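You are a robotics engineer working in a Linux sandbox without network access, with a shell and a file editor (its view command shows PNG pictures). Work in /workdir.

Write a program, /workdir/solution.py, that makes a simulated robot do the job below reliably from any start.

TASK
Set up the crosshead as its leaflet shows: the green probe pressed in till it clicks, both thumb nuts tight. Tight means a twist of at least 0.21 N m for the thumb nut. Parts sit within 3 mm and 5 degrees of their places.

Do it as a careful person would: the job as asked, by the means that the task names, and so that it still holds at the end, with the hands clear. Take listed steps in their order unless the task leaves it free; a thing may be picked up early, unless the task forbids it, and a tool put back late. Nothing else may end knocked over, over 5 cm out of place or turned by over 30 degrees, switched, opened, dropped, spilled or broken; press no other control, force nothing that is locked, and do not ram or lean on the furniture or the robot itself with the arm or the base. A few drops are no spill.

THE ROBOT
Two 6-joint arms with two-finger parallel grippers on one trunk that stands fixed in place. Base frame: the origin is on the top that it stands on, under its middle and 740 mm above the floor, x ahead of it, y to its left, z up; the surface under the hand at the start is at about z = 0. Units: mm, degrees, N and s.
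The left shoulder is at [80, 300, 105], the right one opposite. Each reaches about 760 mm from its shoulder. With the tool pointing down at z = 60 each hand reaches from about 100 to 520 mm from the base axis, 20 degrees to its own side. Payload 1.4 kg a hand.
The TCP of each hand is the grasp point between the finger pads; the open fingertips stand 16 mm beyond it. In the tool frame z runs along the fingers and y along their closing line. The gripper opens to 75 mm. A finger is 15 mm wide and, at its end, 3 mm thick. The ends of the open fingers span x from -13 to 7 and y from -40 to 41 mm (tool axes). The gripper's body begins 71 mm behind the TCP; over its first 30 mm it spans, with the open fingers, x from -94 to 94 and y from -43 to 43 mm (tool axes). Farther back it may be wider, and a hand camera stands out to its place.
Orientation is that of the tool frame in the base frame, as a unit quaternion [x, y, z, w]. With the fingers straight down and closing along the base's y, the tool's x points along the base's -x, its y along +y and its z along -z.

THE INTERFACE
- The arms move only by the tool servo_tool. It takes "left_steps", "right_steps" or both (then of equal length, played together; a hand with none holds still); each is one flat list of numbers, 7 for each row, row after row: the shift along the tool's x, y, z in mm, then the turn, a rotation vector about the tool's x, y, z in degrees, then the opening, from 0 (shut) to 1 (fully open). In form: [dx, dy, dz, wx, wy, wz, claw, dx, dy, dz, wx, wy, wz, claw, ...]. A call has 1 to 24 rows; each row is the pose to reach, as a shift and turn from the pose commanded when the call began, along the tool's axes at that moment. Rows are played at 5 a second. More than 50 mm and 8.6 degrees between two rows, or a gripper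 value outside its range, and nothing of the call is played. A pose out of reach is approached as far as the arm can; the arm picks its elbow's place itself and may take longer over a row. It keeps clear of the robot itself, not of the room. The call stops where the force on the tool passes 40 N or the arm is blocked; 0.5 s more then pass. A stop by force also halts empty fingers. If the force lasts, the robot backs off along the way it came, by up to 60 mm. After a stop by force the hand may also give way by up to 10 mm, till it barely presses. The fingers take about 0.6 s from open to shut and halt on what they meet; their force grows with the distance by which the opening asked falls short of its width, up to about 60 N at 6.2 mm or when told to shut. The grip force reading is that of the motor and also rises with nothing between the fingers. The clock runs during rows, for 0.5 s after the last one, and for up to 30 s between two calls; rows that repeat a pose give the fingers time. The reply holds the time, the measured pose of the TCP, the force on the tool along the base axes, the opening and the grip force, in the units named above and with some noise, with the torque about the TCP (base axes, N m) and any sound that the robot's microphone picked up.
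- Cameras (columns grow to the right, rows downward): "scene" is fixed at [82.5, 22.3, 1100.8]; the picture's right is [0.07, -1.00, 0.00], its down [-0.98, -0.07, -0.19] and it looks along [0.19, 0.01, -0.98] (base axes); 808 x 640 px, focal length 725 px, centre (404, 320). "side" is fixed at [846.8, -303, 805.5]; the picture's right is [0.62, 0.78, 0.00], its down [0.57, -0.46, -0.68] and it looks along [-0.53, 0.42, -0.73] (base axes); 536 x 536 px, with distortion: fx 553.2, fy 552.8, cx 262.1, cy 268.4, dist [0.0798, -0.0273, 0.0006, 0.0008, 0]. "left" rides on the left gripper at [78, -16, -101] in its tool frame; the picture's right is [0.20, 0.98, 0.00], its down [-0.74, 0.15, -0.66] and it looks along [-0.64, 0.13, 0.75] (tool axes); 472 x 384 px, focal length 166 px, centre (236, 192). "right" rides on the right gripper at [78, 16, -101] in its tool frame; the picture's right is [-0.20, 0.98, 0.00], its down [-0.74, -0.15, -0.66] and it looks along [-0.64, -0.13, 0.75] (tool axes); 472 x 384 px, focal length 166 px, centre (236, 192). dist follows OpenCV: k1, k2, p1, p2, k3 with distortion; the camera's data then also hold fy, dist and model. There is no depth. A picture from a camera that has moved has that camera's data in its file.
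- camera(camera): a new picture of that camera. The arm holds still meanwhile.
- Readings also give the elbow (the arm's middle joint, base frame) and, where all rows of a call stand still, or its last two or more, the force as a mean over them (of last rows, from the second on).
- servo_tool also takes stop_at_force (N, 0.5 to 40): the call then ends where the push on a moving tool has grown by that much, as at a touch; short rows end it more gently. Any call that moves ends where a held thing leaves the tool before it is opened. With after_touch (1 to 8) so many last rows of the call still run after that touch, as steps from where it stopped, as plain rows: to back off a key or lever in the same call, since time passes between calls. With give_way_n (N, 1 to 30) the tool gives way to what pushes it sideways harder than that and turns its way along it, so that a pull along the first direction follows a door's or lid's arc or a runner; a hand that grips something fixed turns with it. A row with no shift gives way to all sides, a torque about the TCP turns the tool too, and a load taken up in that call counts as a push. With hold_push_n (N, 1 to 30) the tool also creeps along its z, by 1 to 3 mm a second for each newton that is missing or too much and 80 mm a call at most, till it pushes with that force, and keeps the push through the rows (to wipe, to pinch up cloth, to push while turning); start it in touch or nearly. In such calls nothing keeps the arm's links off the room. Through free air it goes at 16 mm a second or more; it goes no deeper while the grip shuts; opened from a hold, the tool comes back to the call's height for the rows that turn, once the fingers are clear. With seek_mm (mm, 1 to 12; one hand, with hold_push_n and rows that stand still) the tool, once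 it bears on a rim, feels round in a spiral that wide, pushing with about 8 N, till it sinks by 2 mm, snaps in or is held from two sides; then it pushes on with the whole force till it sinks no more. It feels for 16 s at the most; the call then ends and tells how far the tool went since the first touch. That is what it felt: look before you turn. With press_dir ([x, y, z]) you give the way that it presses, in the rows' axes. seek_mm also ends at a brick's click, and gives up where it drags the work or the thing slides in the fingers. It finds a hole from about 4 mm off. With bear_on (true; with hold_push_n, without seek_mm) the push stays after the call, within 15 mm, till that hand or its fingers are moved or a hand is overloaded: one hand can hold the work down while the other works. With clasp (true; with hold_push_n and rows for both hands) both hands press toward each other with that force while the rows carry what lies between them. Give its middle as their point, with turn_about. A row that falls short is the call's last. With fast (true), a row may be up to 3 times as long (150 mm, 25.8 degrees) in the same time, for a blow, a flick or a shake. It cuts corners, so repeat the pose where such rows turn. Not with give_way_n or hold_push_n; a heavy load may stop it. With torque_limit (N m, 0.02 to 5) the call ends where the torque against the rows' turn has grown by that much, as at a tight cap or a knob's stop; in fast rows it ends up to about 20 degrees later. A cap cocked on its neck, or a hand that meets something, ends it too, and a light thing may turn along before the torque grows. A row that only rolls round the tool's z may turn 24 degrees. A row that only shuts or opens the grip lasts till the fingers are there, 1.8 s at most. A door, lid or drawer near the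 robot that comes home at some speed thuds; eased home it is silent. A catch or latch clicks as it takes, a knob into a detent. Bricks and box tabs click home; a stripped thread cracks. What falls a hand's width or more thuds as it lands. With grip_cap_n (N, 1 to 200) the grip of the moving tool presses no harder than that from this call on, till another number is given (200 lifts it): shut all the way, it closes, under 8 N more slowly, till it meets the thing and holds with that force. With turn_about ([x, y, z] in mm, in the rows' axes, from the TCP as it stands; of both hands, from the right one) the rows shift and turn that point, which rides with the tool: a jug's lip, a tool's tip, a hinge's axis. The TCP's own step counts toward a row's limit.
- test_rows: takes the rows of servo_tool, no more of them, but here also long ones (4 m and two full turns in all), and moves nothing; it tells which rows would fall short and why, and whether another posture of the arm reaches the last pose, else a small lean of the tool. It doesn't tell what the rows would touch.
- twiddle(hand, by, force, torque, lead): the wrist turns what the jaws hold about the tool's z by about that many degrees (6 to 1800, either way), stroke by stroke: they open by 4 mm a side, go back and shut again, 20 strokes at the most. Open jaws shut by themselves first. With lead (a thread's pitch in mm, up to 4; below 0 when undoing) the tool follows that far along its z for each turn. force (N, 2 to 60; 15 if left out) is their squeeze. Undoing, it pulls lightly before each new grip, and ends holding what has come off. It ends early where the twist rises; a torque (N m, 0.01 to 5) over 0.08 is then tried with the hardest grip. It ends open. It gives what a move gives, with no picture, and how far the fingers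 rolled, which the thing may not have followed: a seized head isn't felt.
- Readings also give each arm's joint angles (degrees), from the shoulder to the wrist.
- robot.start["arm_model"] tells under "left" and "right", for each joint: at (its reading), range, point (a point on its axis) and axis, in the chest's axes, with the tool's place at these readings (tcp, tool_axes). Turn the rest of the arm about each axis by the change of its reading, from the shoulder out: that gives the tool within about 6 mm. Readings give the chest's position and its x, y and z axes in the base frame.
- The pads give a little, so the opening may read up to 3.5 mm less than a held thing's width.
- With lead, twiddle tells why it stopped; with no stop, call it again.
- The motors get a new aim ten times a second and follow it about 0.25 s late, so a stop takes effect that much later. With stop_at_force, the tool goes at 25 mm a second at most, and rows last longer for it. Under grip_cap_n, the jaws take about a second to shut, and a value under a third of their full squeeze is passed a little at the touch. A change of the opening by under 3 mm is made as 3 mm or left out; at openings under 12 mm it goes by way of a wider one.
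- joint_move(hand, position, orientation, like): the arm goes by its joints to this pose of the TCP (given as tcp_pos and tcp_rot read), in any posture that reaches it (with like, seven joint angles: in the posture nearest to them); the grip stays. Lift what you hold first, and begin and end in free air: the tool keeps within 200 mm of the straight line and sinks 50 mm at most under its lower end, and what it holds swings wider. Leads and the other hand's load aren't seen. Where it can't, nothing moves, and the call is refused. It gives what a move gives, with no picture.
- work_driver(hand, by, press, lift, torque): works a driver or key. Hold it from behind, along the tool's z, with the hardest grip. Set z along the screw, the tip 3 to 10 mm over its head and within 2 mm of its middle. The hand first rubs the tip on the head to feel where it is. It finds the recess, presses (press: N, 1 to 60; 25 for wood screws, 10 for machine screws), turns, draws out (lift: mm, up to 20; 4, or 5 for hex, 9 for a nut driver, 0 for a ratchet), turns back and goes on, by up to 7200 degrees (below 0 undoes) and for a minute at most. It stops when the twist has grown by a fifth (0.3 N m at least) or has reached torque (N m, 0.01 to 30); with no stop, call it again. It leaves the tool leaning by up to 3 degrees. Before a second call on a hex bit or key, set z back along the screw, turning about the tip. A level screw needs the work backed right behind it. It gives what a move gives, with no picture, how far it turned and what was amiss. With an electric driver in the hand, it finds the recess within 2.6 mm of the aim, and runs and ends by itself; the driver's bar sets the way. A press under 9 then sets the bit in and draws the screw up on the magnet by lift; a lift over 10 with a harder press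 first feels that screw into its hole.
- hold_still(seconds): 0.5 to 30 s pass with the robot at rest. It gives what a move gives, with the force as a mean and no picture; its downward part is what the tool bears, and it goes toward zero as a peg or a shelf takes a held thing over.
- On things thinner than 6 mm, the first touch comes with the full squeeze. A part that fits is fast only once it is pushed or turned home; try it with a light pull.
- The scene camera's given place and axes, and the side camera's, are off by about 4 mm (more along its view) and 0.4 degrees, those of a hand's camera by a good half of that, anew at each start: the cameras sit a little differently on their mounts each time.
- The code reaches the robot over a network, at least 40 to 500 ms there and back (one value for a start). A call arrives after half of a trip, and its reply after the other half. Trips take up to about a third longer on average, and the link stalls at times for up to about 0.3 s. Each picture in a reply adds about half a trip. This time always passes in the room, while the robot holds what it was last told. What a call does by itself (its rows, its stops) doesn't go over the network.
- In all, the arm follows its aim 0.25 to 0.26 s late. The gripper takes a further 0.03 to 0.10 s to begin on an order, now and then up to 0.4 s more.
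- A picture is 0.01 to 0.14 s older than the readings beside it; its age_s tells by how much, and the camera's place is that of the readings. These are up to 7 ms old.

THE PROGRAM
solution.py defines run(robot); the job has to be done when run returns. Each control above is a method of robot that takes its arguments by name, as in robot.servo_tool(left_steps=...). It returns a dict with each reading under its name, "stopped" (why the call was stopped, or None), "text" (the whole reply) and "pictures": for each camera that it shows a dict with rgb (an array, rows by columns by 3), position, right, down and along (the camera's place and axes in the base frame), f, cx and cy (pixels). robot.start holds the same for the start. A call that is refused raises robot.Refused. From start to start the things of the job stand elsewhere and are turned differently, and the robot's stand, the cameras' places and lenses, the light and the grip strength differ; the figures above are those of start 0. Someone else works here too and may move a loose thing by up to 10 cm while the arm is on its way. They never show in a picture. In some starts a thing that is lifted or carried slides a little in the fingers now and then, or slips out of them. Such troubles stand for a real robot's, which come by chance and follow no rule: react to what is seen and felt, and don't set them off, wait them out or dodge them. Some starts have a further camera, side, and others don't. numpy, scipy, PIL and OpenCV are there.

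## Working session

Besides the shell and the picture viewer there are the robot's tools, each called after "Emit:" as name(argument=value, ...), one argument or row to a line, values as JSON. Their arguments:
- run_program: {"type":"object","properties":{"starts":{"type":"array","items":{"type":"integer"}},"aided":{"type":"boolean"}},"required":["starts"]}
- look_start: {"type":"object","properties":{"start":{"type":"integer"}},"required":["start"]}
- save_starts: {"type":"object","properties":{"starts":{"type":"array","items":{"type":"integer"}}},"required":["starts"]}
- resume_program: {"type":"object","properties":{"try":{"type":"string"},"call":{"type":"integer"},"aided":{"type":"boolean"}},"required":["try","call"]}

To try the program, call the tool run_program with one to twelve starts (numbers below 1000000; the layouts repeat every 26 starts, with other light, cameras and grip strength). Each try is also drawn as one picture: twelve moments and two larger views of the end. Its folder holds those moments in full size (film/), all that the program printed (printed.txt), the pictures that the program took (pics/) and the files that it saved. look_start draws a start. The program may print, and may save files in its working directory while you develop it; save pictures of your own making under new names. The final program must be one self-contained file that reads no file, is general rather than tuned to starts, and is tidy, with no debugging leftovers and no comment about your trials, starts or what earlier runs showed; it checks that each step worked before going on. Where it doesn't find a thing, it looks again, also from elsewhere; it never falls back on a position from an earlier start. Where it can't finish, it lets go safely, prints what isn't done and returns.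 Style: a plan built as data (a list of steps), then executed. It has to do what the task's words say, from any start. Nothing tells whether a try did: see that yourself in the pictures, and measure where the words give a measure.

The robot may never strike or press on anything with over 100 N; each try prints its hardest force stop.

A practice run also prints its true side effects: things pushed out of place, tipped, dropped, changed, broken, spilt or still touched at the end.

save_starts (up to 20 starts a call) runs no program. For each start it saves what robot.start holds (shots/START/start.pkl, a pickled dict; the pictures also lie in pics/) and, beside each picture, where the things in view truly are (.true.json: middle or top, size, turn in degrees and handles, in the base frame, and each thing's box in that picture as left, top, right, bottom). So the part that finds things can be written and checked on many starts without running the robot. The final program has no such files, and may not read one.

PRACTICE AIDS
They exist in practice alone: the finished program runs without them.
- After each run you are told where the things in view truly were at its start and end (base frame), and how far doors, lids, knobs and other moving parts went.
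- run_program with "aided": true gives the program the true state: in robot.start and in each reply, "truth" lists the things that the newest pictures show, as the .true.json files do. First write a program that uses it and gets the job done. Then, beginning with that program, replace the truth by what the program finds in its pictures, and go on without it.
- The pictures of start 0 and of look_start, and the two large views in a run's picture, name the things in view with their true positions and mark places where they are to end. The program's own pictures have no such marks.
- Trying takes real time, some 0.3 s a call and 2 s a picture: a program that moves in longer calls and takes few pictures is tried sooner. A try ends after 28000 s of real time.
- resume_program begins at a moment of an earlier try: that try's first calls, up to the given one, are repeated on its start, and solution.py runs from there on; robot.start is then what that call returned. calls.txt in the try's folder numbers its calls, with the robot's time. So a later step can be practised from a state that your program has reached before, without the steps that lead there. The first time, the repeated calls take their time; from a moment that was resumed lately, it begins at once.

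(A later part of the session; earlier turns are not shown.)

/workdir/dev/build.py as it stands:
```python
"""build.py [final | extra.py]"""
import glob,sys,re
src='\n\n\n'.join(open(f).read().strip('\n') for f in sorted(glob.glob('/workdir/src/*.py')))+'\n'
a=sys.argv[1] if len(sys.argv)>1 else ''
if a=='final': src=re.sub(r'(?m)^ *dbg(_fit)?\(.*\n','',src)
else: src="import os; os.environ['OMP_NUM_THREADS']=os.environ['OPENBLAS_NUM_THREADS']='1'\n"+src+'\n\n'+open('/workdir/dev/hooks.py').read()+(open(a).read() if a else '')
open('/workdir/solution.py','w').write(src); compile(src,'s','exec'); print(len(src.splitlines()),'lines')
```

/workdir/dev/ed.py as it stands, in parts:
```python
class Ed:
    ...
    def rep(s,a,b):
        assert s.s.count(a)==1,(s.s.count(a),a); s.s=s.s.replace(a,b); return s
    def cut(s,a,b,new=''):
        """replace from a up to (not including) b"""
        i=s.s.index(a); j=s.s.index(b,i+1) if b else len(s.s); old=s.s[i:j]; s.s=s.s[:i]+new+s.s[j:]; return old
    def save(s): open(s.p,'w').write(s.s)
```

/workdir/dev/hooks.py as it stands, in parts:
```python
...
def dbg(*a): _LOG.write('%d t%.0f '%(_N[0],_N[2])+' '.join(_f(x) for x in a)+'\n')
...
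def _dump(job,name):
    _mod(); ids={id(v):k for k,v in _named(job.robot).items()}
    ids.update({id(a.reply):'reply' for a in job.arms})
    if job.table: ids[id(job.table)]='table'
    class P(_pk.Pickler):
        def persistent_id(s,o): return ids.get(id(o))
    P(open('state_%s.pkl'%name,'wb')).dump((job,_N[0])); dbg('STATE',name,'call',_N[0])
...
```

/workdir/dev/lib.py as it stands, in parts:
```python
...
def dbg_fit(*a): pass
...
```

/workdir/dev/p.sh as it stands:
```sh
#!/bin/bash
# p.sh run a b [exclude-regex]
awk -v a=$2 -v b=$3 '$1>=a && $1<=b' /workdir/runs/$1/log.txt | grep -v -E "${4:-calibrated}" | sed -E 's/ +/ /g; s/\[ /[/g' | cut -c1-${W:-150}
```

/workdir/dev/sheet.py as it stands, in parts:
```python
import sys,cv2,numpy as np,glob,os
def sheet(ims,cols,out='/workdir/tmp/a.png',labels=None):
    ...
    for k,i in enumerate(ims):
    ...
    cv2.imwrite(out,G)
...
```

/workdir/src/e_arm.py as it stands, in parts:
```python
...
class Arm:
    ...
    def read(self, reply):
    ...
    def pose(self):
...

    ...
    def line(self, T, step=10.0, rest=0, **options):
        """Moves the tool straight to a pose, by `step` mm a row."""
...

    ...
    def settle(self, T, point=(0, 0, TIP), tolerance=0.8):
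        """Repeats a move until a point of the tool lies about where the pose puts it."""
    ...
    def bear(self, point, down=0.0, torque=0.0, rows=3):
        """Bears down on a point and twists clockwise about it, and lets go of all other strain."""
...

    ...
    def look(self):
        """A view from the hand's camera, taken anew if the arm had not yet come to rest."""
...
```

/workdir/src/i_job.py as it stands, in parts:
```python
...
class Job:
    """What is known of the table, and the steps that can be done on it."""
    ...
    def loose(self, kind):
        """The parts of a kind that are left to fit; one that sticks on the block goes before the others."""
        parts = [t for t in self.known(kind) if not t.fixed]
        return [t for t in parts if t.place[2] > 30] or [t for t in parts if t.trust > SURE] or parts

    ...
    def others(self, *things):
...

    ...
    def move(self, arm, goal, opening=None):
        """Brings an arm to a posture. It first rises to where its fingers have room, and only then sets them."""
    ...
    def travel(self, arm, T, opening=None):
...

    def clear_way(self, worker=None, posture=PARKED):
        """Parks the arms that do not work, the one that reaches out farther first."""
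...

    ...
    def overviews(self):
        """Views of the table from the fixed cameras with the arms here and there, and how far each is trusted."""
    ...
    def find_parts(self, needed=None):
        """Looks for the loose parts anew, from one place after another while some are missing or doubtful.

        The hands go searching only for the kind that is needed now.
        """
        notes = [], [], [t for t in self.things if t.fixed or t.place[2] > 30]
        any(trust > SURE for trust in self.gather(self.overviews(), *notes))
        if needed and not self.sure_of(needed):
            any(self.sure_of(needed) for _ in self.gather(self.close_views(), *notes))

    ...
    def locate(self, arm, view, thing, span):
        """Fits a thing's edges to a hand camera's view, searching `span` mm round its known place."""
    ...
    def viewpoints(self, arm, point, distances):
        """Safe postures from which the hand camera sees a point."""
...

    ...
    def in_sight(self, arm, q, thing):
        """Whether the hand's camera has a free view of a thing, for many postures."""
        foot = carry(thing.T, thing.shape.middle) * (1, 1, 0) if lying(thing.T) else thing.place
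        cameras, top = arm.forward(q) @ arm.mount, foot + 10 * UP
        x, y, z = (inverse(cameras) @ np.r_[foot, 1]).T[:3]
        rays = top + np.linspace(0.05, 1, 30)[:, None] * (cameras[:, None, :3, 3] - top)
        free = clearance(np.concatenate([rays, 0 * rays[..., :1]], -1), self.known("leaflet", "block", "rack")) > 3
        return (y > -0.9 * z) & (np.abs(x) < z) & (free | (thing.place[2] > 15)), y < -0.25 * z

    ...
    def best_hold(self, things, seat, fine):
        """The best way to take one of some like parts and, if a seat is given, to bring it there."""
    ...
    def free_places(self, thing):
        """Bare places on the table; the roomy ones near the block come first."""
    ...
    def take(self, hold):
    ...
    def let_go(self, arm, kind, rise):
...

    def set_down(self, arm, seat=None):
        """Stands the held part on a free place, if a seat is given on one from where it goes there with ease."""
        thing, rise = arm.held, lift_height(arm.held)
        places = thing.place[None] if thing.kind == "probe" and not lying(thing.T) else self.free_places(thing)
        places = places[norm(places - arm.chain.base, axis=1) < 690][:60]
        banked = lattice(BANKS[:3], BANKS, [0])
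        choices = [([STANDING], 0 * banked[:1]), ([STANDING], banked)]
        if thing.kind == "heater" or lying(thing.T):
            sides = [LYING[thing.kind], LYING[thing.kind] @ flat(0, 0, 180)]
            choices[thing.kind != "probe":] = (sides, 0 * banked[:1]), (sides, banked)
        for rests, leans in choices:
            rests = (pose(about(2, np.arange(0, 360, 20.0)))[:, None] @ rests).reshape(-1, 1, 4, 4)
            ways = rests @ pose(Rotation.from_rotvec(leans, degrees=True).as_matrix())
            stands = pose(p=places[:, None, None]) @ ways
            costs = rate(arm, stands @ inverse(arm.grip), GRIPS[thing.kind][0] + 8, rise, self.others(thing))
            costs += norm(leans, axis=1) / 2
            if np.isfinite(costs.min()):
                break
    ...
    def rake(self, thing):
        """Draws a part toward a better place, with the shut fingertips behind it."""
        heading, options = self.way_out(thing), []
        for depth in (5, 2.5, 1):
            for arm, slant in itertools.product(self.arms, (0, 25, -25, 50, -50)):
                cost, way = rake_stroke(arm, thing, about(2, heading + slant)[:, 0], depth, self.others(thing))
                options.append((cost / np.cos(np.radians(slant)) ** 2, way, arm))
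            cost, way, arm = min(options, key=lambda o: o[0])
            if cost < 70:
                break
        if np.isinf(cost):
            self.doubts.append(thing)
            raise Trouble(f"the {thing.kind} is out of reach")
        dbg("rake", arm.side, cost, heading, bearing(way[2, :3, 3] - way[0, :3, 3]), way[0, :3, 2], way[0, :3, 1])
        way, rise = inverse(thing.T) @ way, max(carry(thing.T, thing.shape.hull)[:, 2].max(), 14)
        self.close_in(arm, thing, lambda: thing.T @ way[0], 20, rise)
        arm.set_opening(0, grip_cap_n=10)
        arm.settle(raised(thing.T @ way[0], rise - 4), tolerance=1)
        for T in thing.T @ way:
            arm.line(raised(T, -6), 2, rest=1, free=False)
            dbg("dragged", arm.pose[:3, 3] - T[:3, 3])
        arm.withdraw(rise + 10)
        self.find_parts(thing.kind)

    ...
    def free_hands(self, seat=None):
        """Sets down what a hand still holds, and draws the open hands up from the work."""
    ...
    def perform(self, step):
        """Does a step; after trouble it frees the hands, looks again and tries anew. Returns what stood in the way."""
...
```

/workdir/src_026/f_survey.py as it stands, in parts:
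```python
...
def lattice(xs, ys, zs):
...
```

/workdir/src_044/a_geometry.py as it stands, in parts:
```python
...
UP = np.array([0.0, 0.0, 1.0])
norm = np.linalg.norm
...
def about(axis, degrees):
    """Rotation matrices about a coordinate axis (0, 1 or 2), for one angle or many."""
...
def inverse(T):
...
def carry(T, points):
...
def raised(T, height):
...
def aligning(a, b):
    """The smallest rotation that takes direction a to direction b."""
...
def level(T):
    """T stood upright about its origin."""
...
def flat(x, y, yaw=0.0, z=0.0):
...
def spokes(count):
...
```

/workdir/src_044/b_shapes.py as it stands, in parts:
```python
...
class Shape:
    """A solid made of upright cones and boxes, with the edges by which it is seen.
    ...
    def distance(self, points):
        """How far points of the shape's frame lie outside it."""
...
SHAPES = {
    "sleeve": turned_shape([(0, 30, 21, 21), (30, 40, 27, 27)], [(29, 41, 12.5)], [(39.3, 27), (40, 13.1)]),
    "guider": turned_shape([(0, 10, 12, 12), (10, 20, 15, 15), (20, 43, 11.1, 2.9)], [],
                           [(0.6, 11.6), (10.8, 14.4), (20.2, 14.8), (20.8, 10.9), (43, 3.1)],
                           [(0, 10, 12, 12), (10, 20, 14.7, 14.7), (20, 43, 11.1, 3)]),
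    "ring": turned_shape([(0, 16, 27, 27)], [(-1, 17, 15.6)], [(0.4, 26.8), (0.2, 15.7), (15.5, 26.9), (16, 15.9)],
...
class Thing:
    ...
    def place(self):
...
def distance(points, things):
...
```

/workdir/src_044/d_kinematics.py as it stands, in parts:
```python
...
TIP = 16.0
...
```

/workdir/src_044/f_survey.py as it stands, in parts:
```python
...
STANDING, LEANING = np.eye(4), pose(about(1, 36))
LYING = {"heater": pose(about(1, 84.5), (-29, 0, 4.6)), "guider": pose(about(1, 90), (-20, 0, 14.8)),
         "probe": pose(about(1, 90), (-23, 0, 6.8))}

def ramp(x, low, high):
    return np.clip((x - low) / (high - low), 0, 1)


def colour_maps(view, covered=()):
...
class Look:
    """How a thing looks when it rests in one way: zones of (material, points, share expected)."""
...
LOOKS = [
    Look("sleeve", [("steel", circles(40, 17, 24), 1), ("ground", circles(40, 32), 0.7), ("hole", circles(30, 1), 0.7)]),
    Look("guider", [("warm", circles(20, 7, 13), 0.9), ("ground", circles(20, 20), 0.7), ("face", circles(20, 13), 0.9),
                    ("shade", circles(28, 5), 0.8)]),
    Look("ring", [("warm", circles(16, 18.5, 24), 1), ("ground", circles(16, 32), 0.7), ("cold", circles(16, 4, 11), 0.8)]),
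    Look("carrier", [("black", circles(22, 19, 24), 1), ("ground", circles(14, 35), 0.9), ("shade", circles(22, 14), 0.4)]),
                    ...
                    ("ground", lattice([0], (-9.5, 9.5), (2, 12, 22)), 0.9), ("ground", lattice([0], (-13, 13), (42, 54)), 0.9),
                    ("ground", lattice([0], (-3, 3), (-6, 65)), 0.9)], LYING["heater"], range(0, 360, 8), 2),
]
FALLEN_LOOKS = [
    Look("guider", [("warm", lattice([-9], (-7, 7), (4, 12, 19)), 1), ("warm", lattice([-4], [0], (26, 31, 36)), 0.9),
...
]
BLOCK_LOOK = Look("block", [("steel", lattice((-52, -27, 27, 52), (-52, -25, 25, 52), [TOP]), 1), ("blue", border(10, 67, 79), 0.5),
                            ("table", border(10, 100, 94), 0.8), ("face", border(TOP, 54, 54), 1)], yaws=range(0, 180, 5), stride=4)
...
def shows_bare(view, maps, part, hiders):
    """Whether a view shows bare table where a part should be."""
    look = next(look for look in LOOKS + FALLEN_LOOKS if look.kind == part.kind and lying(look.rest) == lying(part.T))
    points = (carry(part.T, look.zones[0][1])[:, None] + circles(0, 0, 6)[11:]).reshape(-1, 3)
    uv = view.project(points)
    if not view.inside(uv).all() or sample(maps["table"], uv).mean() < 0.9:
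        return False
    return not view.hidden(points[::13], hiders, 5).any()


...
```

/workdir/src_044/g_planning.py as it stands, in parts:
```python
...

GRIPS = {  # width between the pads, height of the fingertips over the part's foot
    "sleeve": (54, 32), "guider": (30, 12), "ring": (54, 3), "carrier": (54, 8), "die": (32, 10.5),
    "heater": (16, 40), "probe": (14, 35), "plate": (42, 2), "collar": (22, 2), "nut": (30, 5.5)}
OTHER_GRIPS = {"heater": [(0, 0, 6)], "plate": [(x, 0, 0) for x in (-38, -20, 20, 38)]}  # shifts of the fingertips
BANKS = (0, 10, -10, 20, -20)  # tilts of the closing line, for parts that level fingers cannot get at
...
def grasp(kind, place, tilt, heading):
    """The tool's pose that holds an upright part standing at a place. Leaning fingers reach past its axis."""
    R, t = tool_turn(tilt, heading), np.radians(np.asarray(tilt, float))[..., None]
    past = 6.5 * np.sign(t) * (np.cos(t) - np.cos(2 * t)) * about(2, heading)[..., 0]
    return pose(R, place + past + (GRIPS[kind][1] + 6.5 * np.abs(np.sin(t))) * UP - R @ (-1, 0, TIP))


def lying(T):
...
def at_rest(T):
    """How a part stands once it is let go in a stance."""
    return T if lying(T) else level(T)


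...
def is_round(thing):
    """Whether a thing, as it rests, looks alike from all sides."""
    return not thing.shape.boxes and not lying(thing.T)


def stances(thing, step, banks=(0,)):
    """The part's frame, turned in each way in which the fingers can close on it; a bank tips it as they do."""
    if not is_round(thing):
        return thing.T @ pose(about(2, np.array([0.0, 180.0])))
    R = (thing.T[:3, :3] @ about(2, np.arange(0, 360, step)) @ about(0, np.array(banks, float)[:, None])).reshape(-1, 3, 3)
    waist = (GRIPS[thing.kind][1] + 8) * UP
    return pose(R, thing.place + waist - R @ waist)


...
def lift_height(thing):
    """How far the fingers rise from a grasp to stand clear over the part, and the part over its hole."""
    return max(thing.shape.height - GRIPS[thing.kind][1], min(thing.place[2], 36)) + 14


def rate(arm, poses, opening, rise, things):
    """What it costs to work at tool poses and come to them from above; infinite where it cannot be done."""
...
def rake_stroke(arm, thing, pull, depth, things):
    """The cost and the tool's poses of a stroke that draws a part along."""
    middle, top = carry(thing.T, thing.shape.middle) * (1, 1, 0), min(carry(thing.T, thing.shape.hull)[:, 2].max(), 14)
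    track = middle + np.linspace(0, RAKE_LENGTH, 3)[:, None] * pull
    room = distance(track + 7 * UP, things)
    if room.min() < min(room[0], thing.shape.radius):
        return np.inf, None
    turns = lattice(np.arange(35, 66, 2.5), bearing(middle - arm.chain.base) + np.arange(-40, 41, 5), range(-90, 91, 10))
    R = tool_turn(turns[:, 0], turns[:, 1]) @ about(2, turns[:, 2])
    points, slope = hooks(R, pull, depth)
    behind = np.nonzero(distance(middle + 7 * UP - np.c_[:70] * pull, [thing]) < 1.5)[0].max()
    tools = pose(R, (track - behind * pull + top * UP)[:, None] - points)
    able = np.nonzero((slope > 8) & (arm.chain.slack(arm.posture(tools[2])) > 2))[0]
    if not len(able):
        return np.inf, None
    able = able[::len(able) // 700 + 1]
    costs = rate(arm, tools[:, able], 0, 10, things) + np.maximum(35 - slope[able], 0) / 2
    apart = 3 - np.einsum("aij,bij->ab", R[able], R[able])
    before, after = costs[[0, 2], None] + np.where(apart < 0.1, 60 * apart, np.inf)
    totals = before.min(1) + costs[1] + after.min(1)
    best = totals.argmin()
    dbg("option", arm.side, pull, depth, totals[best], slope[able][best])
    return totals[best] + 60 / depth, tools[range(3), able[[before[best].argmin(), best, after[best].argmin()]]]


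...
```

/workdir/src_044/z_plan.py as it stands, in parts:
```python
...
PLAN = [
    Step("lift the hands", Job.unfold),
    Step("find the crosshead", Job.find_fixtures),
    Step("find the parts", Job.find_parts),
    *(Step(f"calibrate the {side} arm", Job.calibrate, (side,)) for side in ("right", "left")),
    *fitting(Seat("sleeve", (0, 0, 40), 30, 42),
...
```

```bash
cd /workdir; cat src/b_shapes.py; python - <<'EOF'
import glob,re
for f in sorted(glob.glob('runs/0[2-4]*/log.txt')):
    L=open(f).read().split('\n')
    for i,l in enumerate(L):
        m=re.search(r'TROUBLE the (\w+) slipped',l)
        if m:
            k=m.group(1)
            b=[x for x in L[:i] if 'TRUTH' in x and k in x][-1:]
            a=[x for x in L[i:] if 'TRUTH' in x and k in x][:1]
            print(f.split('/')[1],k,[re.sub(' +',' ',x.split(k)[-1]) for x in b+a], [x[:90] for x in L[i-1:i]][0].split('STOPPED')[-1][:20])
EOF
```

```text
# ---------------------------------------------------------------- shapes


@dataclass
class Shape:
    """A solid made of upright cones and boxes, with the edges by which it is seen.

    A rim's or an outline's last number tells whether the picture is brighter
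    outside it (1), inside it (-1) or either (0).
    """

    cones: tuple = ()     # x, y, z0, z1, r0, r1
    boxes: tuple = ()     # x, y, z0, z1, half x, half y
    bores: tuple = ()     # x, y, z0, z1, r
    rims: tuple = ()      # x, y, z, r, contrast
    outlines: tuple = ()  # z, half x, half y, contrast
    flanks: tuple = ()    # z0, z1, r0, r1
    spacing: float = 2.5

    def __post_init__(self):
        edges = [(np.zeros((0, 3)), np.zeros((0, 3)), 0)]
        for x, y, z, r, contrast in self.rims:
            out = spokes(int(np.clip(6.3 * r / self.spacing, 10, 48)))
            edges.append(((x, y, z) + r * out, np.cross(UP, out), contrast))
        for z, a, b, contrast in self.outlines:
            for out, half, length in zip(spokes(4), (a, b, a, b), (b, a, b, a)):
                along = np.cross(UP, out)
                s = np.linspace(2 - length, length - 2, int(length / self.spacing))[:, None]
                edges.append((z * UP + half * out + s * along, along + 0 * s, contrast))
        self.points = np.vstack([e[0] for e in edges])
        self.tangents = np.vstack([e[1] for e in edges])
        self.contrasts = np.concatenate([np.full(len(e[0]), e[2]) for e in edges])
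        self.radius = max([np.hypot(c[0], c[1]) + max(c[4:]) for c in self.cones]
                          + [np.hypot(abs(b[0]) + b[4], abs(b[1]) + b[5]) for b in self.boxes])
        self.height = max(s[3] for s in (*self.cones, *self.boxes))
        self.middle, self.reach = UP * self.height / 2, np.hypot(self.radius, self.height / 2)
        self.pieces = [np.vstack([(x, y, z0) + r0 * spokes(8), (x, y, z1) + r1 * spokes(8)])
                       for x, y, z0, z1, r0, r1 in self.cones]
        self.pieces += [lattice(x + np.linspace(-a, a, 7), (y - b, y, y + b), (z0, z1)) for x, y, z0, z1, a, b in self.boxes]
        self.hull = np.vstack(self.pieces)

    def distance(self, points):
        """How far points of the shape's frame lie outside it."""
        x, y, z = np.moveaxis(points, -1, 0)
        d = np.full(x.shape, 1e3)
        for cx, cy, z0, z1, r0, r1 in self.cones:
            r = r0 + (r1 - r0) * np.clip((z - z0) / (z1 - z0), 0, 1)
            d = np.minimum(d, corner(np.hypot(x - cx, y - cy) - r, np.maximum(z0 - z, z - z1)))
        for cx, cy, z0, z1, a, b in self.boxes:
            side = corner(np.abs(x - cx) - a, np.abs(y - cy) - b)
            d = np.minimum(d, corner(side, np.maximum(z0 - z, z - z1)))
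        for cx, cy, z0, z1, r in self.bores:
            d = np.maximum(d, -np.maximum(np.hypot(x - cx, y - cy) - r, np.maximum(z0 - z, z - z1)))
        return d

    def edges(self, eye):
        """Edge points, their tangents and contrasts, as seen from a point of the shape's frame."""
        points, tangents = [self.points], [self.tangents]
        for z0, z1, r0, r1 in self.flanks:
            slope = (r1 - r0) / (z1 - z0)
            cosine = (r0 + slope * (eye[2] - z0)) / max(np.hypot(eye[0], eye[1]), 1e-6)
            if abs(cosine) >= 1:
                continue
            s = np.linspace(1, z1 - z0 - 1, max(2, int(1.3 * (z1 - z0) / self.spacing)))[:, None]
            for sign in (1, -1):
                out = about(2, bearing(eye) + sign * np.degrees(np.arccos(cosine)))[:, 0]
                points.append((r0 + slope * s) * out + (z0 + s) * UP)
                tangents.append(unit(UP + slope * out) + 0 * s)
        points = np.vstack(points)
        return points, np.vstack(tangents), np.r_[self.contrasts, np.zeros(len(points) - len(self.points))]


def corner(a, b):
    return np.hypot(np.maximum(a, 0), np.maximum(b, 0)) + np.minimum(np.maximum(a, b), 0)


def turned_shape(steps, bores=(), rims=(), flanks=(), spacing=2.0):
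    """A shape of revolution: steps are (z0, z1, r0, r1), bores (z0, z1, r), rims (z, r)."""
    return Shape(cones=[(0, 0, *s) for s in steps], bores=[(0, 0, *b) for b in bores],
                 rims=[(0, 0, z, r, 0) for z, r in rims], flanks=flanks, spacing=spacing)


TOP = 70.0
STUD_TOP = TOP + 80
HEATER_HOLES = [(40, 40), (40, -40), (-40, 40), (-40, -40)]
STUDS = [(0, 42), (0, -42)]
PROBE_HOLE = (-42, 0)

BLOCK = Shape(
    cones=[(x, y, TOP, STUD_TOP, 4, 4) for x, y in STUDS] + [(x, y, 10, 15, 7, 7) for x in (-61, 61) for y in (-74, 74)],
    boxes=[(0, 0, 0, 10, 73, 85.3), (0, 0, 0, TOP, 58, 58), (75, 0, 12, TOP - 2, 17, 26)],
    bores=[(0, 0, TOP - 30, TOP + 1, 21.7), (*PROBE_HOLE, TOP - 26, TOP + 1, 2.6)]
    + [(x, y, TOP - 38, TOP + 1, 5) for x, y in HEATER_HOLES],
    rims=[(0, 0, TOP, 21.7, 1), (*PROBE_HOLE, TOP, 2.56, 1)]
    + [(x, y, TOP, 4.92, 1) for x, y in HEATER_HOLES],
    outlines=[(TOP, 58, 58, -1), (10, 73, 85.3, 0)])

SHAPES = {
    "sleeve": turned_shape([(0, 30, 21, 21), (30, 40, 27, 27)], [(29, 41, 12.5)], [(39.3, 27), (40, 13.1)]),
    "guider": turned_shape([(0, 10, 12, 12), (10, 20, 15, 15), (20, 43, 11.1, 2.9)], [],
                           [(0.6, 11.6), (10.8, 14.4), (20.2, 14.8), (20.8, 10.9), (43, 3.1)],
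                           [(0, 10, 12, 12), (10, 20, 14.7, 14.7), (20, 43, 11.1, 3)]),
    "ring": turned_shape([(0, 16, 27, 27)], [(-1, 17, 15.6)], [(0.4, 26.8), (0.2, 15.7), (15.5, 26.9), (16, 15.9)],
                         [(0, 16, 26.7, 26.7)]),
    "carrier": turned_shape([(0, 5, 15, 15), (5, 22, 27, 27)], [(-1, 23, 11.5), (12, 23, 16.5)],
                            [(5.7, 26.3), (21.7, 26.7), (21.7, 16.3)], [(5, 22, 26.6, 26.6)]),
    "die": turned_shape([(0, 17, 16, 16), (17, 26, 9, 9)], [], [(17, 16), (26, 8.6), (26, 2.3)]),
    "heater": turned_shape([(0, 37, 4.8, 4.8), (37, 58, 8, 8)], [], [(0.8, 4.7), (37.9, 8), (57.4, 8.1), (58.4, 4.5)],
                           [(1, 37, 4.85, 4.85), (38, 57, 8, 8)], 1.5),
    "probe": turned_shape([(0, 2, 1.1, 2.3), (2, 24, 2.3, 2.3), (24, 46, 6.8, 6.8)], [], [(0, 1.1), (24.1, 6.8), (46, 6.8)],
                          [(2, 24, 2.25, 2.25), (24, 46, 6.9, 6.9)], 1.5),
    "plate": Shape(boxes=[(0, 0, 0, 10, 58, 21)], bores=[(0, 0, -1, 11, 10.5), (42, 0, -1, 11, 4.6), (-42, 0, -1, 11, 4.6)],
                   rims=[(0, 0, 10, 10.5, 0), (42, 0, 10, 4.6, 0), (-42, 0, 10, 4.6, 0)],
                   outlines=[(10, 58, 21, 0), (0, 58, 21, 0)]),
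    "collar": turned_shape([(0, 9, 11, 11)], [(-1, 10, 4.4)], [(8.8, 11), (9, 4.4)], spacing=1.5),
    "nut": turned_shape([(0, 4, 8, 8), (4, 14, 15, 15)], [(-1, 15, 4)], [(5.5, 14), (13.7, 14.5), (14.5, 3.9)],
                        [(4, 13, 14.5, 14.5)]),
}

RACK = Shape(boxes=[(0, 0, 0, 46, 20, 108)])
POST = turned_shape([(0, 45, 50, 50), (45, 1000, 30, 30)])
ARM_BASE = turned_shape([(0, 135, 45, 45)])
LEAFLET = Shape(boxes=[(2, 0, 0, 328, 2, 210), (70, 0, 0, 220, 70, 200)])


@dataclass(eq=False)
class Thing:
    kind: str
    shape: Shape
    T: np.ndarray
    fixed: bool = False
    trust: float = 1.0  # how sure it is that the thing is there

    @property
    def place(self):
        return self.T[:3, 3]


def distance(points, things):
    return np.min([thing.shape.distance(carry(inverse(thing.T), points)) for thing in things], 0)


def clearance(spheres, things):
    """For each set of spheres (x, y, z, r) the least gap to the table and the things, 40 at most."""
    centres, radii = spheres[..., :3].reshape(-1, 3), spheres[..., 3].ravel()
    gap = np.minimum(centres[:, 2] - radii, 40)
    for thing in things:
        near = norm(centres - carry(thing.T, thing.shape.middle), axis=1) < thing.shape.reach + radii + 40
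        gap[near] = np.minimum(gap[near], thing.shape.distance(carry(inverse(thing.T), centres[near])) - radii[near])
    return gap.reshape(spheres.shape[:-1]).min(-1)
032_start6 ring [' [410. -5. 25.] 2', ' [410. -5. 8.] 0']  stopped in row 4 (r
032_start6 carrier [' [370. 176. 28.] 3', ' [383. 155. 11.] 0']  stopped in row 5 (l
034_start15 ring [' [345. -13. 27.] 1', ' [360. 10. 8.] 0']  stopped in row 5 (l
034_start15 die [' [367. 282. 39.] 1', ' [375. 248. 13.] 0']  stopped in row 5 (l
035_start14 die [' [274. 82. 36.] 1', ' [379. -41. 13.] 0'] 141 t255 KEY servo_t
037_start106 sleeve [' [358. 372. 31.] 1', ' [359. 366. 20.] 0']  stopped in row 5 (l
037_start106 ring [' [194. 60. 30.] 1', ' [214. 90. 8.] 0'] 114 t186 KEY servo_t
037_start109 nut [' [353. 242. 157.] 1', ' [184. 223. 28.] 1']  stopped in row 4 (l
037_start112 guider [' [211. 344. 65.] 0', ' [262. 334. 15.] 90']  stopped in row 6 (l
037_start116 die [' [233. 465. 40.] 1', ' [320. 389. 13.] 0']  stopped in row 9 (l
037_start125 plate [' [ 470. -172. 15.] 1', ' [ 478. -177. 5.] 0']  stopped in row 4 (r
044_start136 nut [' [ 685. -195. 7.] 0', ' [ 684. -199. 7.] 0']  stopped in row 3 (r
044_start148 heater [' [ 285. -135. 61.] 1', ' [ 137. -138. 7.] 85']  stopped in row 4 (l
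045_start167 die [' [159. 123. 35.] 1', ' [237. 88. 13.] 0']  stopped in row 6 (r
045_start167 plate [' [ 301. -333. 20.] 2', ' [ 389. -341. 18.] 179']  stopped in row 24 (
045_start180 guider [' [367. 380. 60.] 1', ' [381. 396. 13.] 118']  stopped in row 6 (l
```

```bash
cd /workdir; python dev/sheet.py 4 1 runs/045_start180/f029.jpg runs/045_start180/f030.jpg runs/045_start180/f031.jpg runs/045_start180/f032.jpg
```

```text
(no output)
```

View /workdir/tmp/a.png

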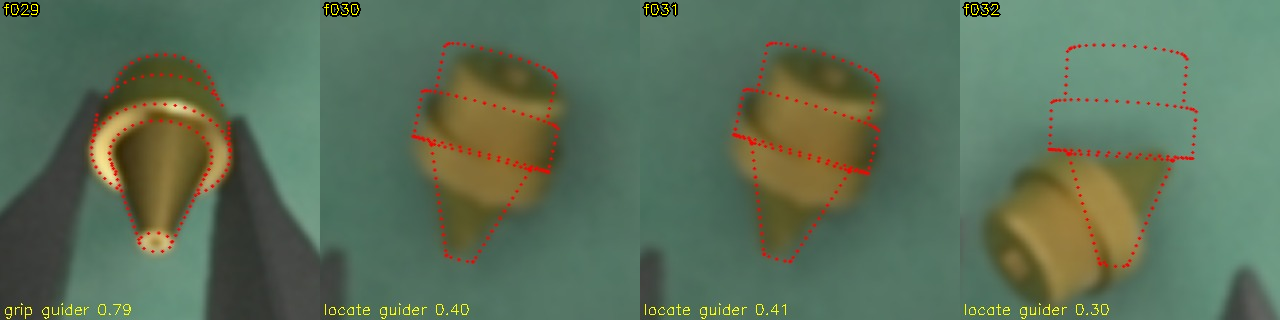

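```bash
cd /workdir; W=170 dev/p.sh 045_start167 392 440 "calibrated|option|swept|peck|above|sank" | sed -E "s/\('([a-z]+)', /(\1 /g" | head -50; sed -n 70,170p src/c_sight.py; cat src/a_geometry.py | sed -n 20,117p
```

```text
392 t579 shut 41.70 60.10 [0.18 0.46 1.23 -0.05 0.31 -0.23] [-0.41 -0.19 0.14]
394 t580 TRUTH clamp plate [301. -333. 20.] 2
394 t580 #128 grip plate agree 0.94 n 113
396 t588 STOPPED stopped in row 24 (right hand): the held thing left the tool; the commanded pose is now the measured one
396 t588 TROUBLE the plate slipped out of the fingers
399 t591 anchored False [21.29 -2.05 81.33 82.91 71.24 -69.95] [21.19 -2.35 81.28 82.62 70.96 -69.87]
402 t598 anchored False [0.56 -15.42 57.96 -30.68 90.17 -0.21] [0.09 -15.44 57.87 -30.41 89.85 0.26]
404 t603 found 5 of 5 (collar 1.03, [147.0, -111.0]) (collar 1.03, [624.0, -394.0]) (nut 1.03, [265.0, -446.0]) (nut 1.02, [514.0, -256.0]) (plate 1.02, [3
404 t603 hold plate right 17.05 tilt -7 [-1.16 0. 2.98] -268 -90 bank 0.00
408 t615 #129 locate plate agree 0.85 n 127
408 t615 sighted plate [398.76 -345.38 -0.45] [398.85 -345.48 -0.01] 0.85
410 t618 #130 locate plate agree 0.90 n 141
410 t618 sighted plate [398.33 -344.28 -2.18] [398.38 -345.42 -0.07] 0.77
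413 t621 at grasp [-0.17 0.48 0.29 -0.02 0.07 -0.17] [0.2 -0.4 0.3]
414 t623 shut 41.70 60.10 [-0.28 0.38 0.49 0.1 0.18 -0. ] [-0.02 -0.5 1.08]
416 t624 TRUTH clamp plate [389. -341. 18.] 179
416 t624 #131 grip plate agree 0.78 n 141
420 t633 TRUTH clamp plate [323. -181. 164.] 178
420 t633 #132 locate block agree 0.85 n 125
420 t633 #133 locate block agree 0.86 n 123
420 t633 #134 grip plate agree 0.85 n 141
422 t635 TRUTH clamp plate [323. -176. 159.] 179
422 t635 #135 locate block agree 0.88 n 121
430 t643 TRUTH clamp plate [325. -174. 126.] 179
430 t643 #136 locate block agree 0.96 n 116
430 t643 stopped at [-1.04 -0.83 0.6 ] [-0.3 0. ]
434 t647 #137 locate block agree 0.86 n 103
434 t647 #138 inspect plate agree 0.79 n 99
434 t647 verified plate 0.79 99 -0.72 [0.79 0.78 0.54 0.56 0.52 0.52 0.43 0.27 0.19 0.16 0.09]
434 t647 STATE 17 call 434
434 t647 hold collar right 3.27 tilt 15 [-0.32 0. 3.42] 40 30 bank 0.00
436 t653 #139 locate collar agree 0.84 n 64
436 t653 sighted collar [147.41 -111.5 -1.42] [146.67 -111.37 -0.01] 0.84
438 t655 #140 locate collar agree 0.94 n 64
438 t655 sighted collar [147.71 -111.03 -0.72] [147.07 -111.42 -0. ] 0.92
    pivot: np.ndarray
    agreement: float
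    count: int
    information: np.ndarray


class Outline:
    """The edges of a shape that a view should show if the shape stood near a pose."""

    def __init__(self, view, shape, T, others=()):
        points, tangents, contrasts = shape.edges(carry(inverse(T), view.T[:3, 3]))
        placed = carry(T, points)
        seen = view.inside(view.project(placed)) & ~view.hidden(placed, [(shape, T)], -0.3)
        seen &= ~view.hidden(placed, [*view.hiders, *others], 1.5)
        self.view, self.points, self.tangents, self.contrasts = view, points[seen], tangents[seen], contrasts[seen]

    def at(self, T):
        """Pixel positions and normals of the edges, for one pose of the shape or many."""
        M = inverse(self.view.T) @ T
        R = np.swapaxes(M[..., :3, :3], -1, -2)
        points = self.points @ R + M[..., None, :3, 3]
        uv = self.view.pixels(points)
        along = unit(self.view.pixels(points + 0.1 * self.tangents @ R) - uv)
        return uv, np.stack([-along[..., 1], along[..., 0]], -1)

    def strength(self, step):
        """Edge strength of steps in tone across the edges (first axis: the edges)."""
        contrast = self.contrasts.reshape((-1,) + (1,) * (step.ndim - 2))
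        return np.where(contrast == 0, norm(step, axis=-1), contrast * step[..., 0])

    def scores(self, poses, blur):
        """How well each pose lays the edges on steps of the picture, from 0 to 1."""
        tones = cv2.GaussianBlur(self.view.tones, (0, 0), blur)
        uv, normal = (np.swapaxes(a, 0, 1) for a in self.at(poses))
        along = normal[..., ::-1] * (1, -1)
        across, beside = (sample(tones, uv + blur * d) - sample(tones, uv - blur * d) for d in (normal, along))
        return np.tanh(np.maximum(self.strength(across) - norm(beside, axis=-1), 0) / 18).mean(0)

    def measure(self, T, reach):
        """For each edge point the offset of the nearest clear step, and whether there is one."""
        uv, normal = self.at(T)
        s = np.arange(-reach - 1, reach + 1.01, 0.5)
        tones = sample(self.view.tones, uv[:, None] + normal[:, None] * s[:, None], cv2.INTER_CUBIC)
        g, s = self.strength(tones[:, 2:] - tones[:, :-2]), s[2:-2]
        before, peak, after = g[:, :-2], g[:, 1:-1], g[:, 2:]
        merit = np.where((peak >= before) & (peak > after), np.minimum(peak, 12 + 0.3 * peak), 0)
        i, k = np.arange(len(g)), (merit * np.exp(-(s / reach) ** 2)).argmax(1)
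        before, peak, after = before[i, k], peak[i, k], after[i, k]
        offset = s[k] + 0.25 * np.clip((before - after) / np.minimum(before - 2 * peak + after, -1e-6), -1, 1)
        return uv + normal * offset[:, None], normal, np.where(merit[i, k] > 4, np.minimum(peak / 15, 1), 0)


def fit_shape(view, shape, T, spread, pivot=None, start=None, others=(), reaches=(3, 2, 1.5, 1.5)):
    """Fits a shape's edges to a view.

    The shape is expected at T, give or take `spread` along and about the axes of `pivot`.
    """
    pivot = T if pivot is None else pivot
    tail, spread = inverse(pivot) @ T, np.maximum(spread, 1e-3)
    x = np.zeros(6) if start is None else untwist(inverse(pivot) @ start @ inverse(tail))
    outline = Outline(view, shape, pivot @ twist(x) @ tail, others)
    if len(outline.points) < 12:
        return Fit(T, pivot, 0.0, 0, np.zeros((6, 6)))
    for reach in reaches:
        target, normal, weight = outline.measure(pivot @ twist(x) @ tail, reach)
        for scale in (reach / 2, reach / 3, reach / 4):
            poses = np.array([pivot @ twist(x + d) @ tail for d in np.vstack([np.zeros(6), 0.01 * np.eye(6)])])
            errors = ((outline.at(poses)[0] - target) * normal).sum(-1)
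            error, J = errors[0], (errors[1:] - errors[0]).T / 0.01
            w = weight / (1 + (error / scale) ** 2) ** 2
            information = J.T @ (w[:, None] * J)
            x = x - np.linalg.solve(information + np.diag(spread ** -2.0), J.T @ (w * error) + x / spread ** 2)
    agreement = float(np.mean(np.sqrt(weight) * (np.abs(error) < 0.7)))
    return Fit(pivot @ twist(x) @ tail, pivot @ twist(x), agreement, len(error), information)


def shifts(T, span, step, yaws=(0,), plane=np.eye(4)):
    """Poses round T, shifted along the x and y axes of a plane."""
    offsets = np.arange(-span, span + 0.1, step)
    turns = pose(about(2, np.array(yaws, float)) @ T[:3, :3], T[:3, 3])
    return (pose(p=lattice(offsets, offsets, [0]) @ plane[:3, :3].T)[:, None] @ turns).reshape(-1, 4, 4)


def search_shape(view, shape, T, spread, guesses, blur=1.2, tries=3, **options):
    """Fits a shape from the best few of many guessed poses."""
    outline = Outline(view, shape, T, options.get("others", ()))
    if len(outline.points) < 12:
        return Fit(T, T, 0.0, 0, np.zeros((6, 6)))
    scores, middles = outline.scores(guesses, blur), view.project(guesses[:, :3, 3])
    fits = []
    for _ in range(tries):
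        best = scores.argmax()
        fits.append(fit_shape(view, shape, T, spread, start=guesses[best], **options))
        scores[norm(middles - middles[best], axis=1) < 2.5 * blur] = -1
    return max(fits, key=lambda f: f.agreement * min(1, f.count / (0.7 * len(outline.points))))


def unit(v):
    return v / np.maximum(norm(v, axis=-1, keepdims=True), 1e-9)


def about(axis, degrees):
    """Rotation matrices about a coordinate axis (0, 1 or 2), for one angle or many."""
    a = np.radians(degrees)
    i, j = (axis + 1) % 3, (axis + 2) % 3
    R = np.zeros(np.shape(a) + (3, 3))
    R[..., axis, axis] = 1
    R[..., i, i] = R[..., j, j] = np.cos(a)
    R[..., j, i] = np.sin(a)
    R[..., i, j] = -np.sin(a)
    return R


def pose(R=np.eye(3), p=(0, 0, 0)):
    T = np.zeros(np.broadcast_shapes(np.shape(R)[:-2], np.shape(p)[:-1]) + (4, 4))
    T[..., :3, :3], T[..., :3, 3], T[..., 3, 3] = R, p, 1
    return T


def inverse(T):
    return np.linalg.inv(T)


def carry(T, points):
    return np.asarray(points, float) @ T[:3, :3].T + T[:3, 3]


def twist(d):
    """The pose of a shift and a rotation vector in degrees."""
    return pose(cv2.Rodrigues(np.radians(np.asarray(d[3:6], float)))[0], d[:3])


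def untwist(T):
    turn = Rotation.from_matrix(T[..., :3, :3]).as_rotvec(degrees=True)
    return np.concatenate([T[..., :3, 3], turn], -1)


def shifted(T, shift):
    return pose(T[:3, :3], T[:3, 3] + shift)


def raised(T, height):
    return pose(p=height * UP) @ T


def turned(T, rotation, point):
    """T turned by a rotation of the base frame about a point."""
    return pose(rotation @ T[:3, :3], point + rotation @ (T[:3, 3] - point))


def between(A, B, share):
    return A @ twist(untwist(inverse(A) @ B) * share)


def aligning(a, b):
    """The smallest rotation that takes direction a to direction b."""
    axis = np.cross(a, b)
    return cv2.Rodrigues(unit(axis) * np.arctan2(norm(axis), a @ b))[0]


def level(T):
    """T stood upright about its origin."""
    return pose(aligning(T[:3, 2], UP) @ T[:3, :3], T[:3, 3])


def wrap(degrees):
    return (degrees + 180) % 360 - 180


def angle(a, b):
    return float(np.degrees(np.arctan2(norm(np.cross(a, b)), a @ b)))


def to_segment(points, a, b):
    share = np.clip(((points - a) * (b - a)).sum(-1) / ((b - a) ** 2).sum(-1), 0, 1)
    return norm(points - a - share[..., None] * (b - a), axis=-1)


def bearing(v):
    return float(np.degrees(np.arctan2(v[1], v[0])))


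def flat(x, y, yaw=0.0, z=0.0):
    return pose(about(2, yaw), (x, y, z))


def spokes(count):
    a = np.arange(count) * 2 * np.pi / count
    return np.stack([np.cos(a), np.sin(a), 0 * a], 1)


def lattice(xs, ys, zs):
    return np.array(list(itertools.product(xs, ys, zs)), float)
```

```bash
cd /workdir; cp -r src src_045; cd dev; cat > /tmp/e.py <<'EOF'
from ed import Ed
e=Ed('a_')
e.rep('''    """T stood upright about its origin."""
    return pose(aligning(T[:3, 2], UP) @ T[:3, :3], T[:3, 3])
''','''    """T stood upright about its origin, or on its head if it nearly stands so."""
    return pose(aligning(T[:3, 2], UP if T[2, 2] > -0.7 else -UP) @ T[:3, :3], T[:3, 3])
''')
e.save()
e=Ed('b_')
e.rep('''RACK = Shape(''','''TUMBLES = {  # the tilts at which a part may come to rest when it falls
    "sleeve": (79, 180), "guider": (90, 118), "ring": (90,), "carrier": (90, 180), "die": (90, 180),
    "heater": (84.5,), "probe": (90,), "plate": (), "collar": (90,), "nut": (90, 180)}

RACK = Shape(''')
e.rep('''        return self.T[:3, 3]

''','''        return self.T[:3, 3]

    @property
    def bottom(self):
        return carry(self.T, self.shape.hull)[:, 2].min()

    @property
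    def top(self):
        return carry(self.T, self.shape.hull)[:, 2].max()

    @property
    def centre(self):
        """The point of the table under its middle."""
        return carry(self.T, self.shape.middle) * (1, 1, 0)


def resting(kind, tilt):
    """A part's pose on the table, tipped about the y axis, with its middle over the origin."""
    R, shape = about(1, tilt), SHAPES[kind]
    return pose(R, (-(R @ shape.middle)[0], 0, -(shape.hull @ R[2]).min()))

''')
e.save()
e=Ed('f_')
e.cut('LYING = {','\n\n\ndef ramp','')
e.rep('LYING["heater"]','resting("heater", *TUMBLES["heater"])')
e.cut('FALLEN_LOOKS = [','BLOCK_LOOK =','''

def fallen_look(kind, tilt):
    """How a part looks that has fallen over: its material all through it, and the ground round its corners."""
    shape, rest, steps = SHAPES[kind], resting(kind, tilt), np.arange(-60, 60, 2.0)
    points = lattice(steps, steps, steps)
    inner = points[shape.distance(points) < -2.4]
    inner = inner[np.random.default_rng(0).permutation(len(inner))[:36]]
    hull, level_z = carry(rest, shape.hull), carry(rest, shape.middle)[2]
    margins = 5 + 0.5 * np.abs(hull[:, 2] - level_z)
    corners = (spokes(16) @ hull.T + margins).argmax(1)
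    around = hull[corners] * (1, 1, 0) + margins[corners, None] * spokes(16) + level_z * UP
    material = next(look.zones[0][0] for look in LOOKS if look.kind == kind)
    zones = [(material, inner, 0.85), ("ground", carry(inverse(rest), around), 0.9)]
    return Look(kind, zones, rest, range(0, 360, 8) if tilt < 180 else (0,), 2)


FALLEN_LOOKS = [fallen_look(kind, tilt) for kind, tilts in TUMBLES.items() for tilt in tilts if kind != "heater"]
''')
e.rep('''    look = next(look for look in LOOKS + FALLEN_LOOKS if look.kind == part.kind and lying(look.rest) == lying(part.T))
''','''    look = min((look for look in LOOKS + FALLEN_LOOKS if look.kind == part.kind), key=lambda k: abs(k.rest - part.T)[2, 2])
''')
e.save()
e=Ed('g_')
e.rep('''    past = 6.5 * np.sign(t) * (np.cos(t) - np.cos(2 * t)) * about(2, heading)[..., 0]
    return pose(R, place + past + (GRIPS[kind][1] + 6.5 * np.abs(np.sin(t))) * UP - R @ (-1, 0, TIP))
''','''    past = 6.5 * np.sign(t) * (np.abs(np.cos(t)) - np.cos(2 * t)) * about(2, heading)[..., 0]
    height = np.where(np.cos(t) > 0, GRIPS[kind][1] + 6.5 * np.abs(np.sin(t)), GRIPS[kind][2] - 6.5 * np.abs(np.sin(t)))
    return pose(R, place + past + height * UP - R @ (-1, 0, TIP))
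''')
e.cut('GRIPS = {','OTHER_GRIPS','''GRIPS = {  # width between the pads; height of the fingertips over the part's foot, from above and from below
    "sleeve": (54, 32, 38), "guider": (30, 12, 19), "ring": (54, 3, 14), "carrier": (54, 8, 20), "die": (32, 10.5, 15),
    "heater": (16, 40, 53), "probe": (14, 35, 43), "plate": (42, 2, 8), "collar": (22, 2, 8), "nut": (30, 5.5, 13)}
''')
e.rep('''    return T if lying(T) else level(T)''','''    return level(T) if abs(T[2, 2]) > 0.7 else T''')
e.rep('''    return not thing.shape.boxes and not lying(thing.T)''','''    return not thing.shape.boxes and abs(thing.T[2, 2]) > 0.7''')
e.rep('''    return pose(R, thing.place + waist - R @ waist)''','''    return pose(R, carry(thing.T, waist) - R @ waist)''')
e.rep('''    return max(thing.shape.height - GRIPS[thing.kind][1], min(thing.place[2], 36)) + 14''',
'''    return max(thing.shape.height - GRIPS[thing.kind][1], min(thing.bottom, 36), 0.75 * thing.top * lying(thing.T)) + 14''')
e.rep('''    middle, top = carry(thing.T, thing.shape.middle) * (1, 1, 0), min(carry(thing.T, thing.shape.hull)[:, 2].max(), 14)''',
'''    middle, top = thing.centre, min(thing.top, 14)''')
e.save()
e=Ed('i_')
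e.rep('''[t for t in parts if t.place[2] > 30]''','''[t for t in parts if t.bottom > 30]''')
e.rep('''if t.fixed or t.place[2] > 30]''','''if t.fixed or t.bottom > 30]''')
e.rep('''        foot = carry(thing.T, thing.shape.middle) * (1, 1, 0) if lying(thing.T) else thing.place
''','''        foot = thing.centre + thing.bottom * UP
''')
e.rep('''(free | (thing.place[2] > 15))''','''(free | (thing.bottom > 15))''')
e.rep('''max(carry(thing.T, thing.shape.hull)[:, 2].max(), 14)''','''max(thing.top, 14)''')
e.rep('''            sides = [LYING[thing.kind], LYING[thing.kind] @ flat(0, 0, 180)]
''','''            sides = [resting(thing.kind, TUMBLES[thing.kind][0]) @ flat(0, 0, yaw) for yaw in (0, 180)]
''')
e.save()
EOF
cat ed.py; PYTHONPATH=. python /tmp/e.py; cd ..; grep -n "place\[2\]\|\.place" src/i_job.py | cut -c1-170; sed -n 1,8p src/f_survey.py
```

```text
class Ed:
    def __init__(s,n):
        import glob; s.p=glob.glob('/workdir/src/%s*.py'%n)[0]; s.s=open(s.p).read()
    def rep(s,a,b):
        assert s.s.count(a)==1,(s.s.count(a),a); s.s=s.s.replace(a,b); return s
    def cut(s,a,b,new=''):
        """replace from a up to (not including) b"""
        i=s.s.index(a); j=s.s.index(b,i+1) if b else len(s.s); old=s.s[i:j]; s.s=s.s[:i]+new+s.s[j:]; return old
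    def save(s): open(s.p,'w').write(s.s)
42:        return sum(t.kind == thing.kind and lying(t.T) == lying(thing.T) and norm(t.place - thing.place) < 25
118:                    if arm.chain.slack(q) < 2 or norm((place - self.block.place)[:2]) > 420:
153:                if min(norm((part.place - arm.chain.base)[:2]) for arm in self.arms) < 850
154:                and distance(part.place + 5 * UP, furniture) > 0]
170:            dbg("found", len(chosen), "of", sum(missing.values()), *[(t.kind, round(float(t.trust), 2), t.place[:2].round().tolist()) for t in chosen])
264:        thing.T, thing.trust = raised(fit.T, thing.place[2] - fit.T[2, 3]), 1.0
378:        order = np.argsort(norm(places - self.block.place, axis=1) - 3 * np.minimum(room, 80))
412:        places = thing.place[None] if thing.kind == "probe" and not lying(thing.T) else self.free_places(thing)
453:                hold = distance(thing.place + 7 * UP, self.others(thing)) > 15 and self.best_hold([thing], None, fine=True)
456:        return min(found)[2] if found else bearing(min((arm.chain.base - thing.place for arm in self.arms), key=norm))
# ---------------------------------------------------------------- finding things by their colours

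TABLE_COLOUR = np.array([0.66, 1.0, 0.83], np.float32)
BACKDROPS = ("table", "ground", "dim")
STANDING, LEANING = np.eye(4), pose(about(1, 36))
```

```bash
cd /workdir; cat > dev/e8.py <<'EOF'
def _lay(job,thing,tilt,lo,hi):
    global grips
    orig=grips; kind=thing.kind
    def g(kind,fine,seating,flat_out):
        t=np.arange(lo,hi+1,2.5); t=np.r_[t,-t]; return grasp(kind,np.zeros(3),t,0),np.zeros(len(t))
    grips=g
    try: hold=job.best_hold([thing],None,False)
    finally: grips=orig
    if not hold: dbg('NOHOLD',kind,tilt); return False
    job.take(hold); arm=hold.arm; rise=45
    places=job.free_places(thing); places=places[norm(places-arm.chain.base,axis=1)<600][:40]
    rests=[resting(kind,tilt)@flat(0,0,y) for y in (0,180)]
    rests=(pose(about(2,np.arange(0,360,20.0)))[:,None]@rests).reshape(-1,4,4)
    stands=pose(p=places[:,None])@rests
    costs=rate(arm,stands@inverse(arm.grip),GRIPS[kind][0]+8,rise,job.others(thing))
    if np.isinf(costs.min()): dbg('NOPLACE',kind,tilt); job.set_down(arm); return False
    o=stands[costs<costs.min()+3]; T=o[np.random.default_rng(1).integers(len(o))]
    job.travel(arm,raised(T,rise)@inverse(arm.grip))
    arm.settle(raised(T,10)@inverse(arm.grip),arm.grip[:3,3])
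    arm.line(raised(T,-2)@inverse(arm.grip),2,free=False)
    arm.bear(carry(arm.pose,TIP*UP)*(1,1,0),1.5)
    thing.T=at_rest(T); job.let_go(arm,kind,rise); dbg('LAID',kind,tilt,T[:3,3]); return True
def devrun(robot):
    job=Job(robot)
    for k in range(5): job.perform(PLAN[k])
    odd=int(abs(job.block.place[1])>150)
    todo=[('guider',118),('sleeve',79),('die',90),('carrier',90),('nut',90),('ring',90),('collar',90)] if odd else [('die',180),('sleeve',180),('carrier',180),('nut',180),('guider',90)]
    for kind,tilt in todo:
        try:
            thing=min(job.loose(kind),key=lambda t:min(abs(norm(t.place-a.chain.base)-400) for a in job.arms))
            if tilt<180: _lay(job,thing,tilt,max(tilt-56,35),62.5)
            elif _lay(job,thing,TUMBLES[kind][0],40,60): _lay(job,thing,180,122.5,135)
        except Trouble as e:
            dbg('TROUBLE',e); job.free_hands()
    job.handled=set(SHAPES); _dump(job,'laid')
    for v in job.overviews(): pass
    for t in [t for t in job.things if not t.fixed and lying(t.T)]:
        arm=min(job.arms,key=lambda a:abs(norm(t.place-a.chain.base)-400)); job.clear_way(arm)
        q=job.viewpoints(arm,t.centre,(130,170))
        for k in np.random.default_rng(2).permutation(len(q))[:3]:
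            try: job.move(arm,q[k],75); v=arm.look(); dbg_fit('view '+t.kind,v,t.shape,job.locate(arm,v,t,14),[])
            except Trouble as e: dbg('TROUBLE',e)
    job.clear_way(); _dump(job,'end')
EOF
python dev/build.py dev/e8.py
```

```text
2254 lines
```

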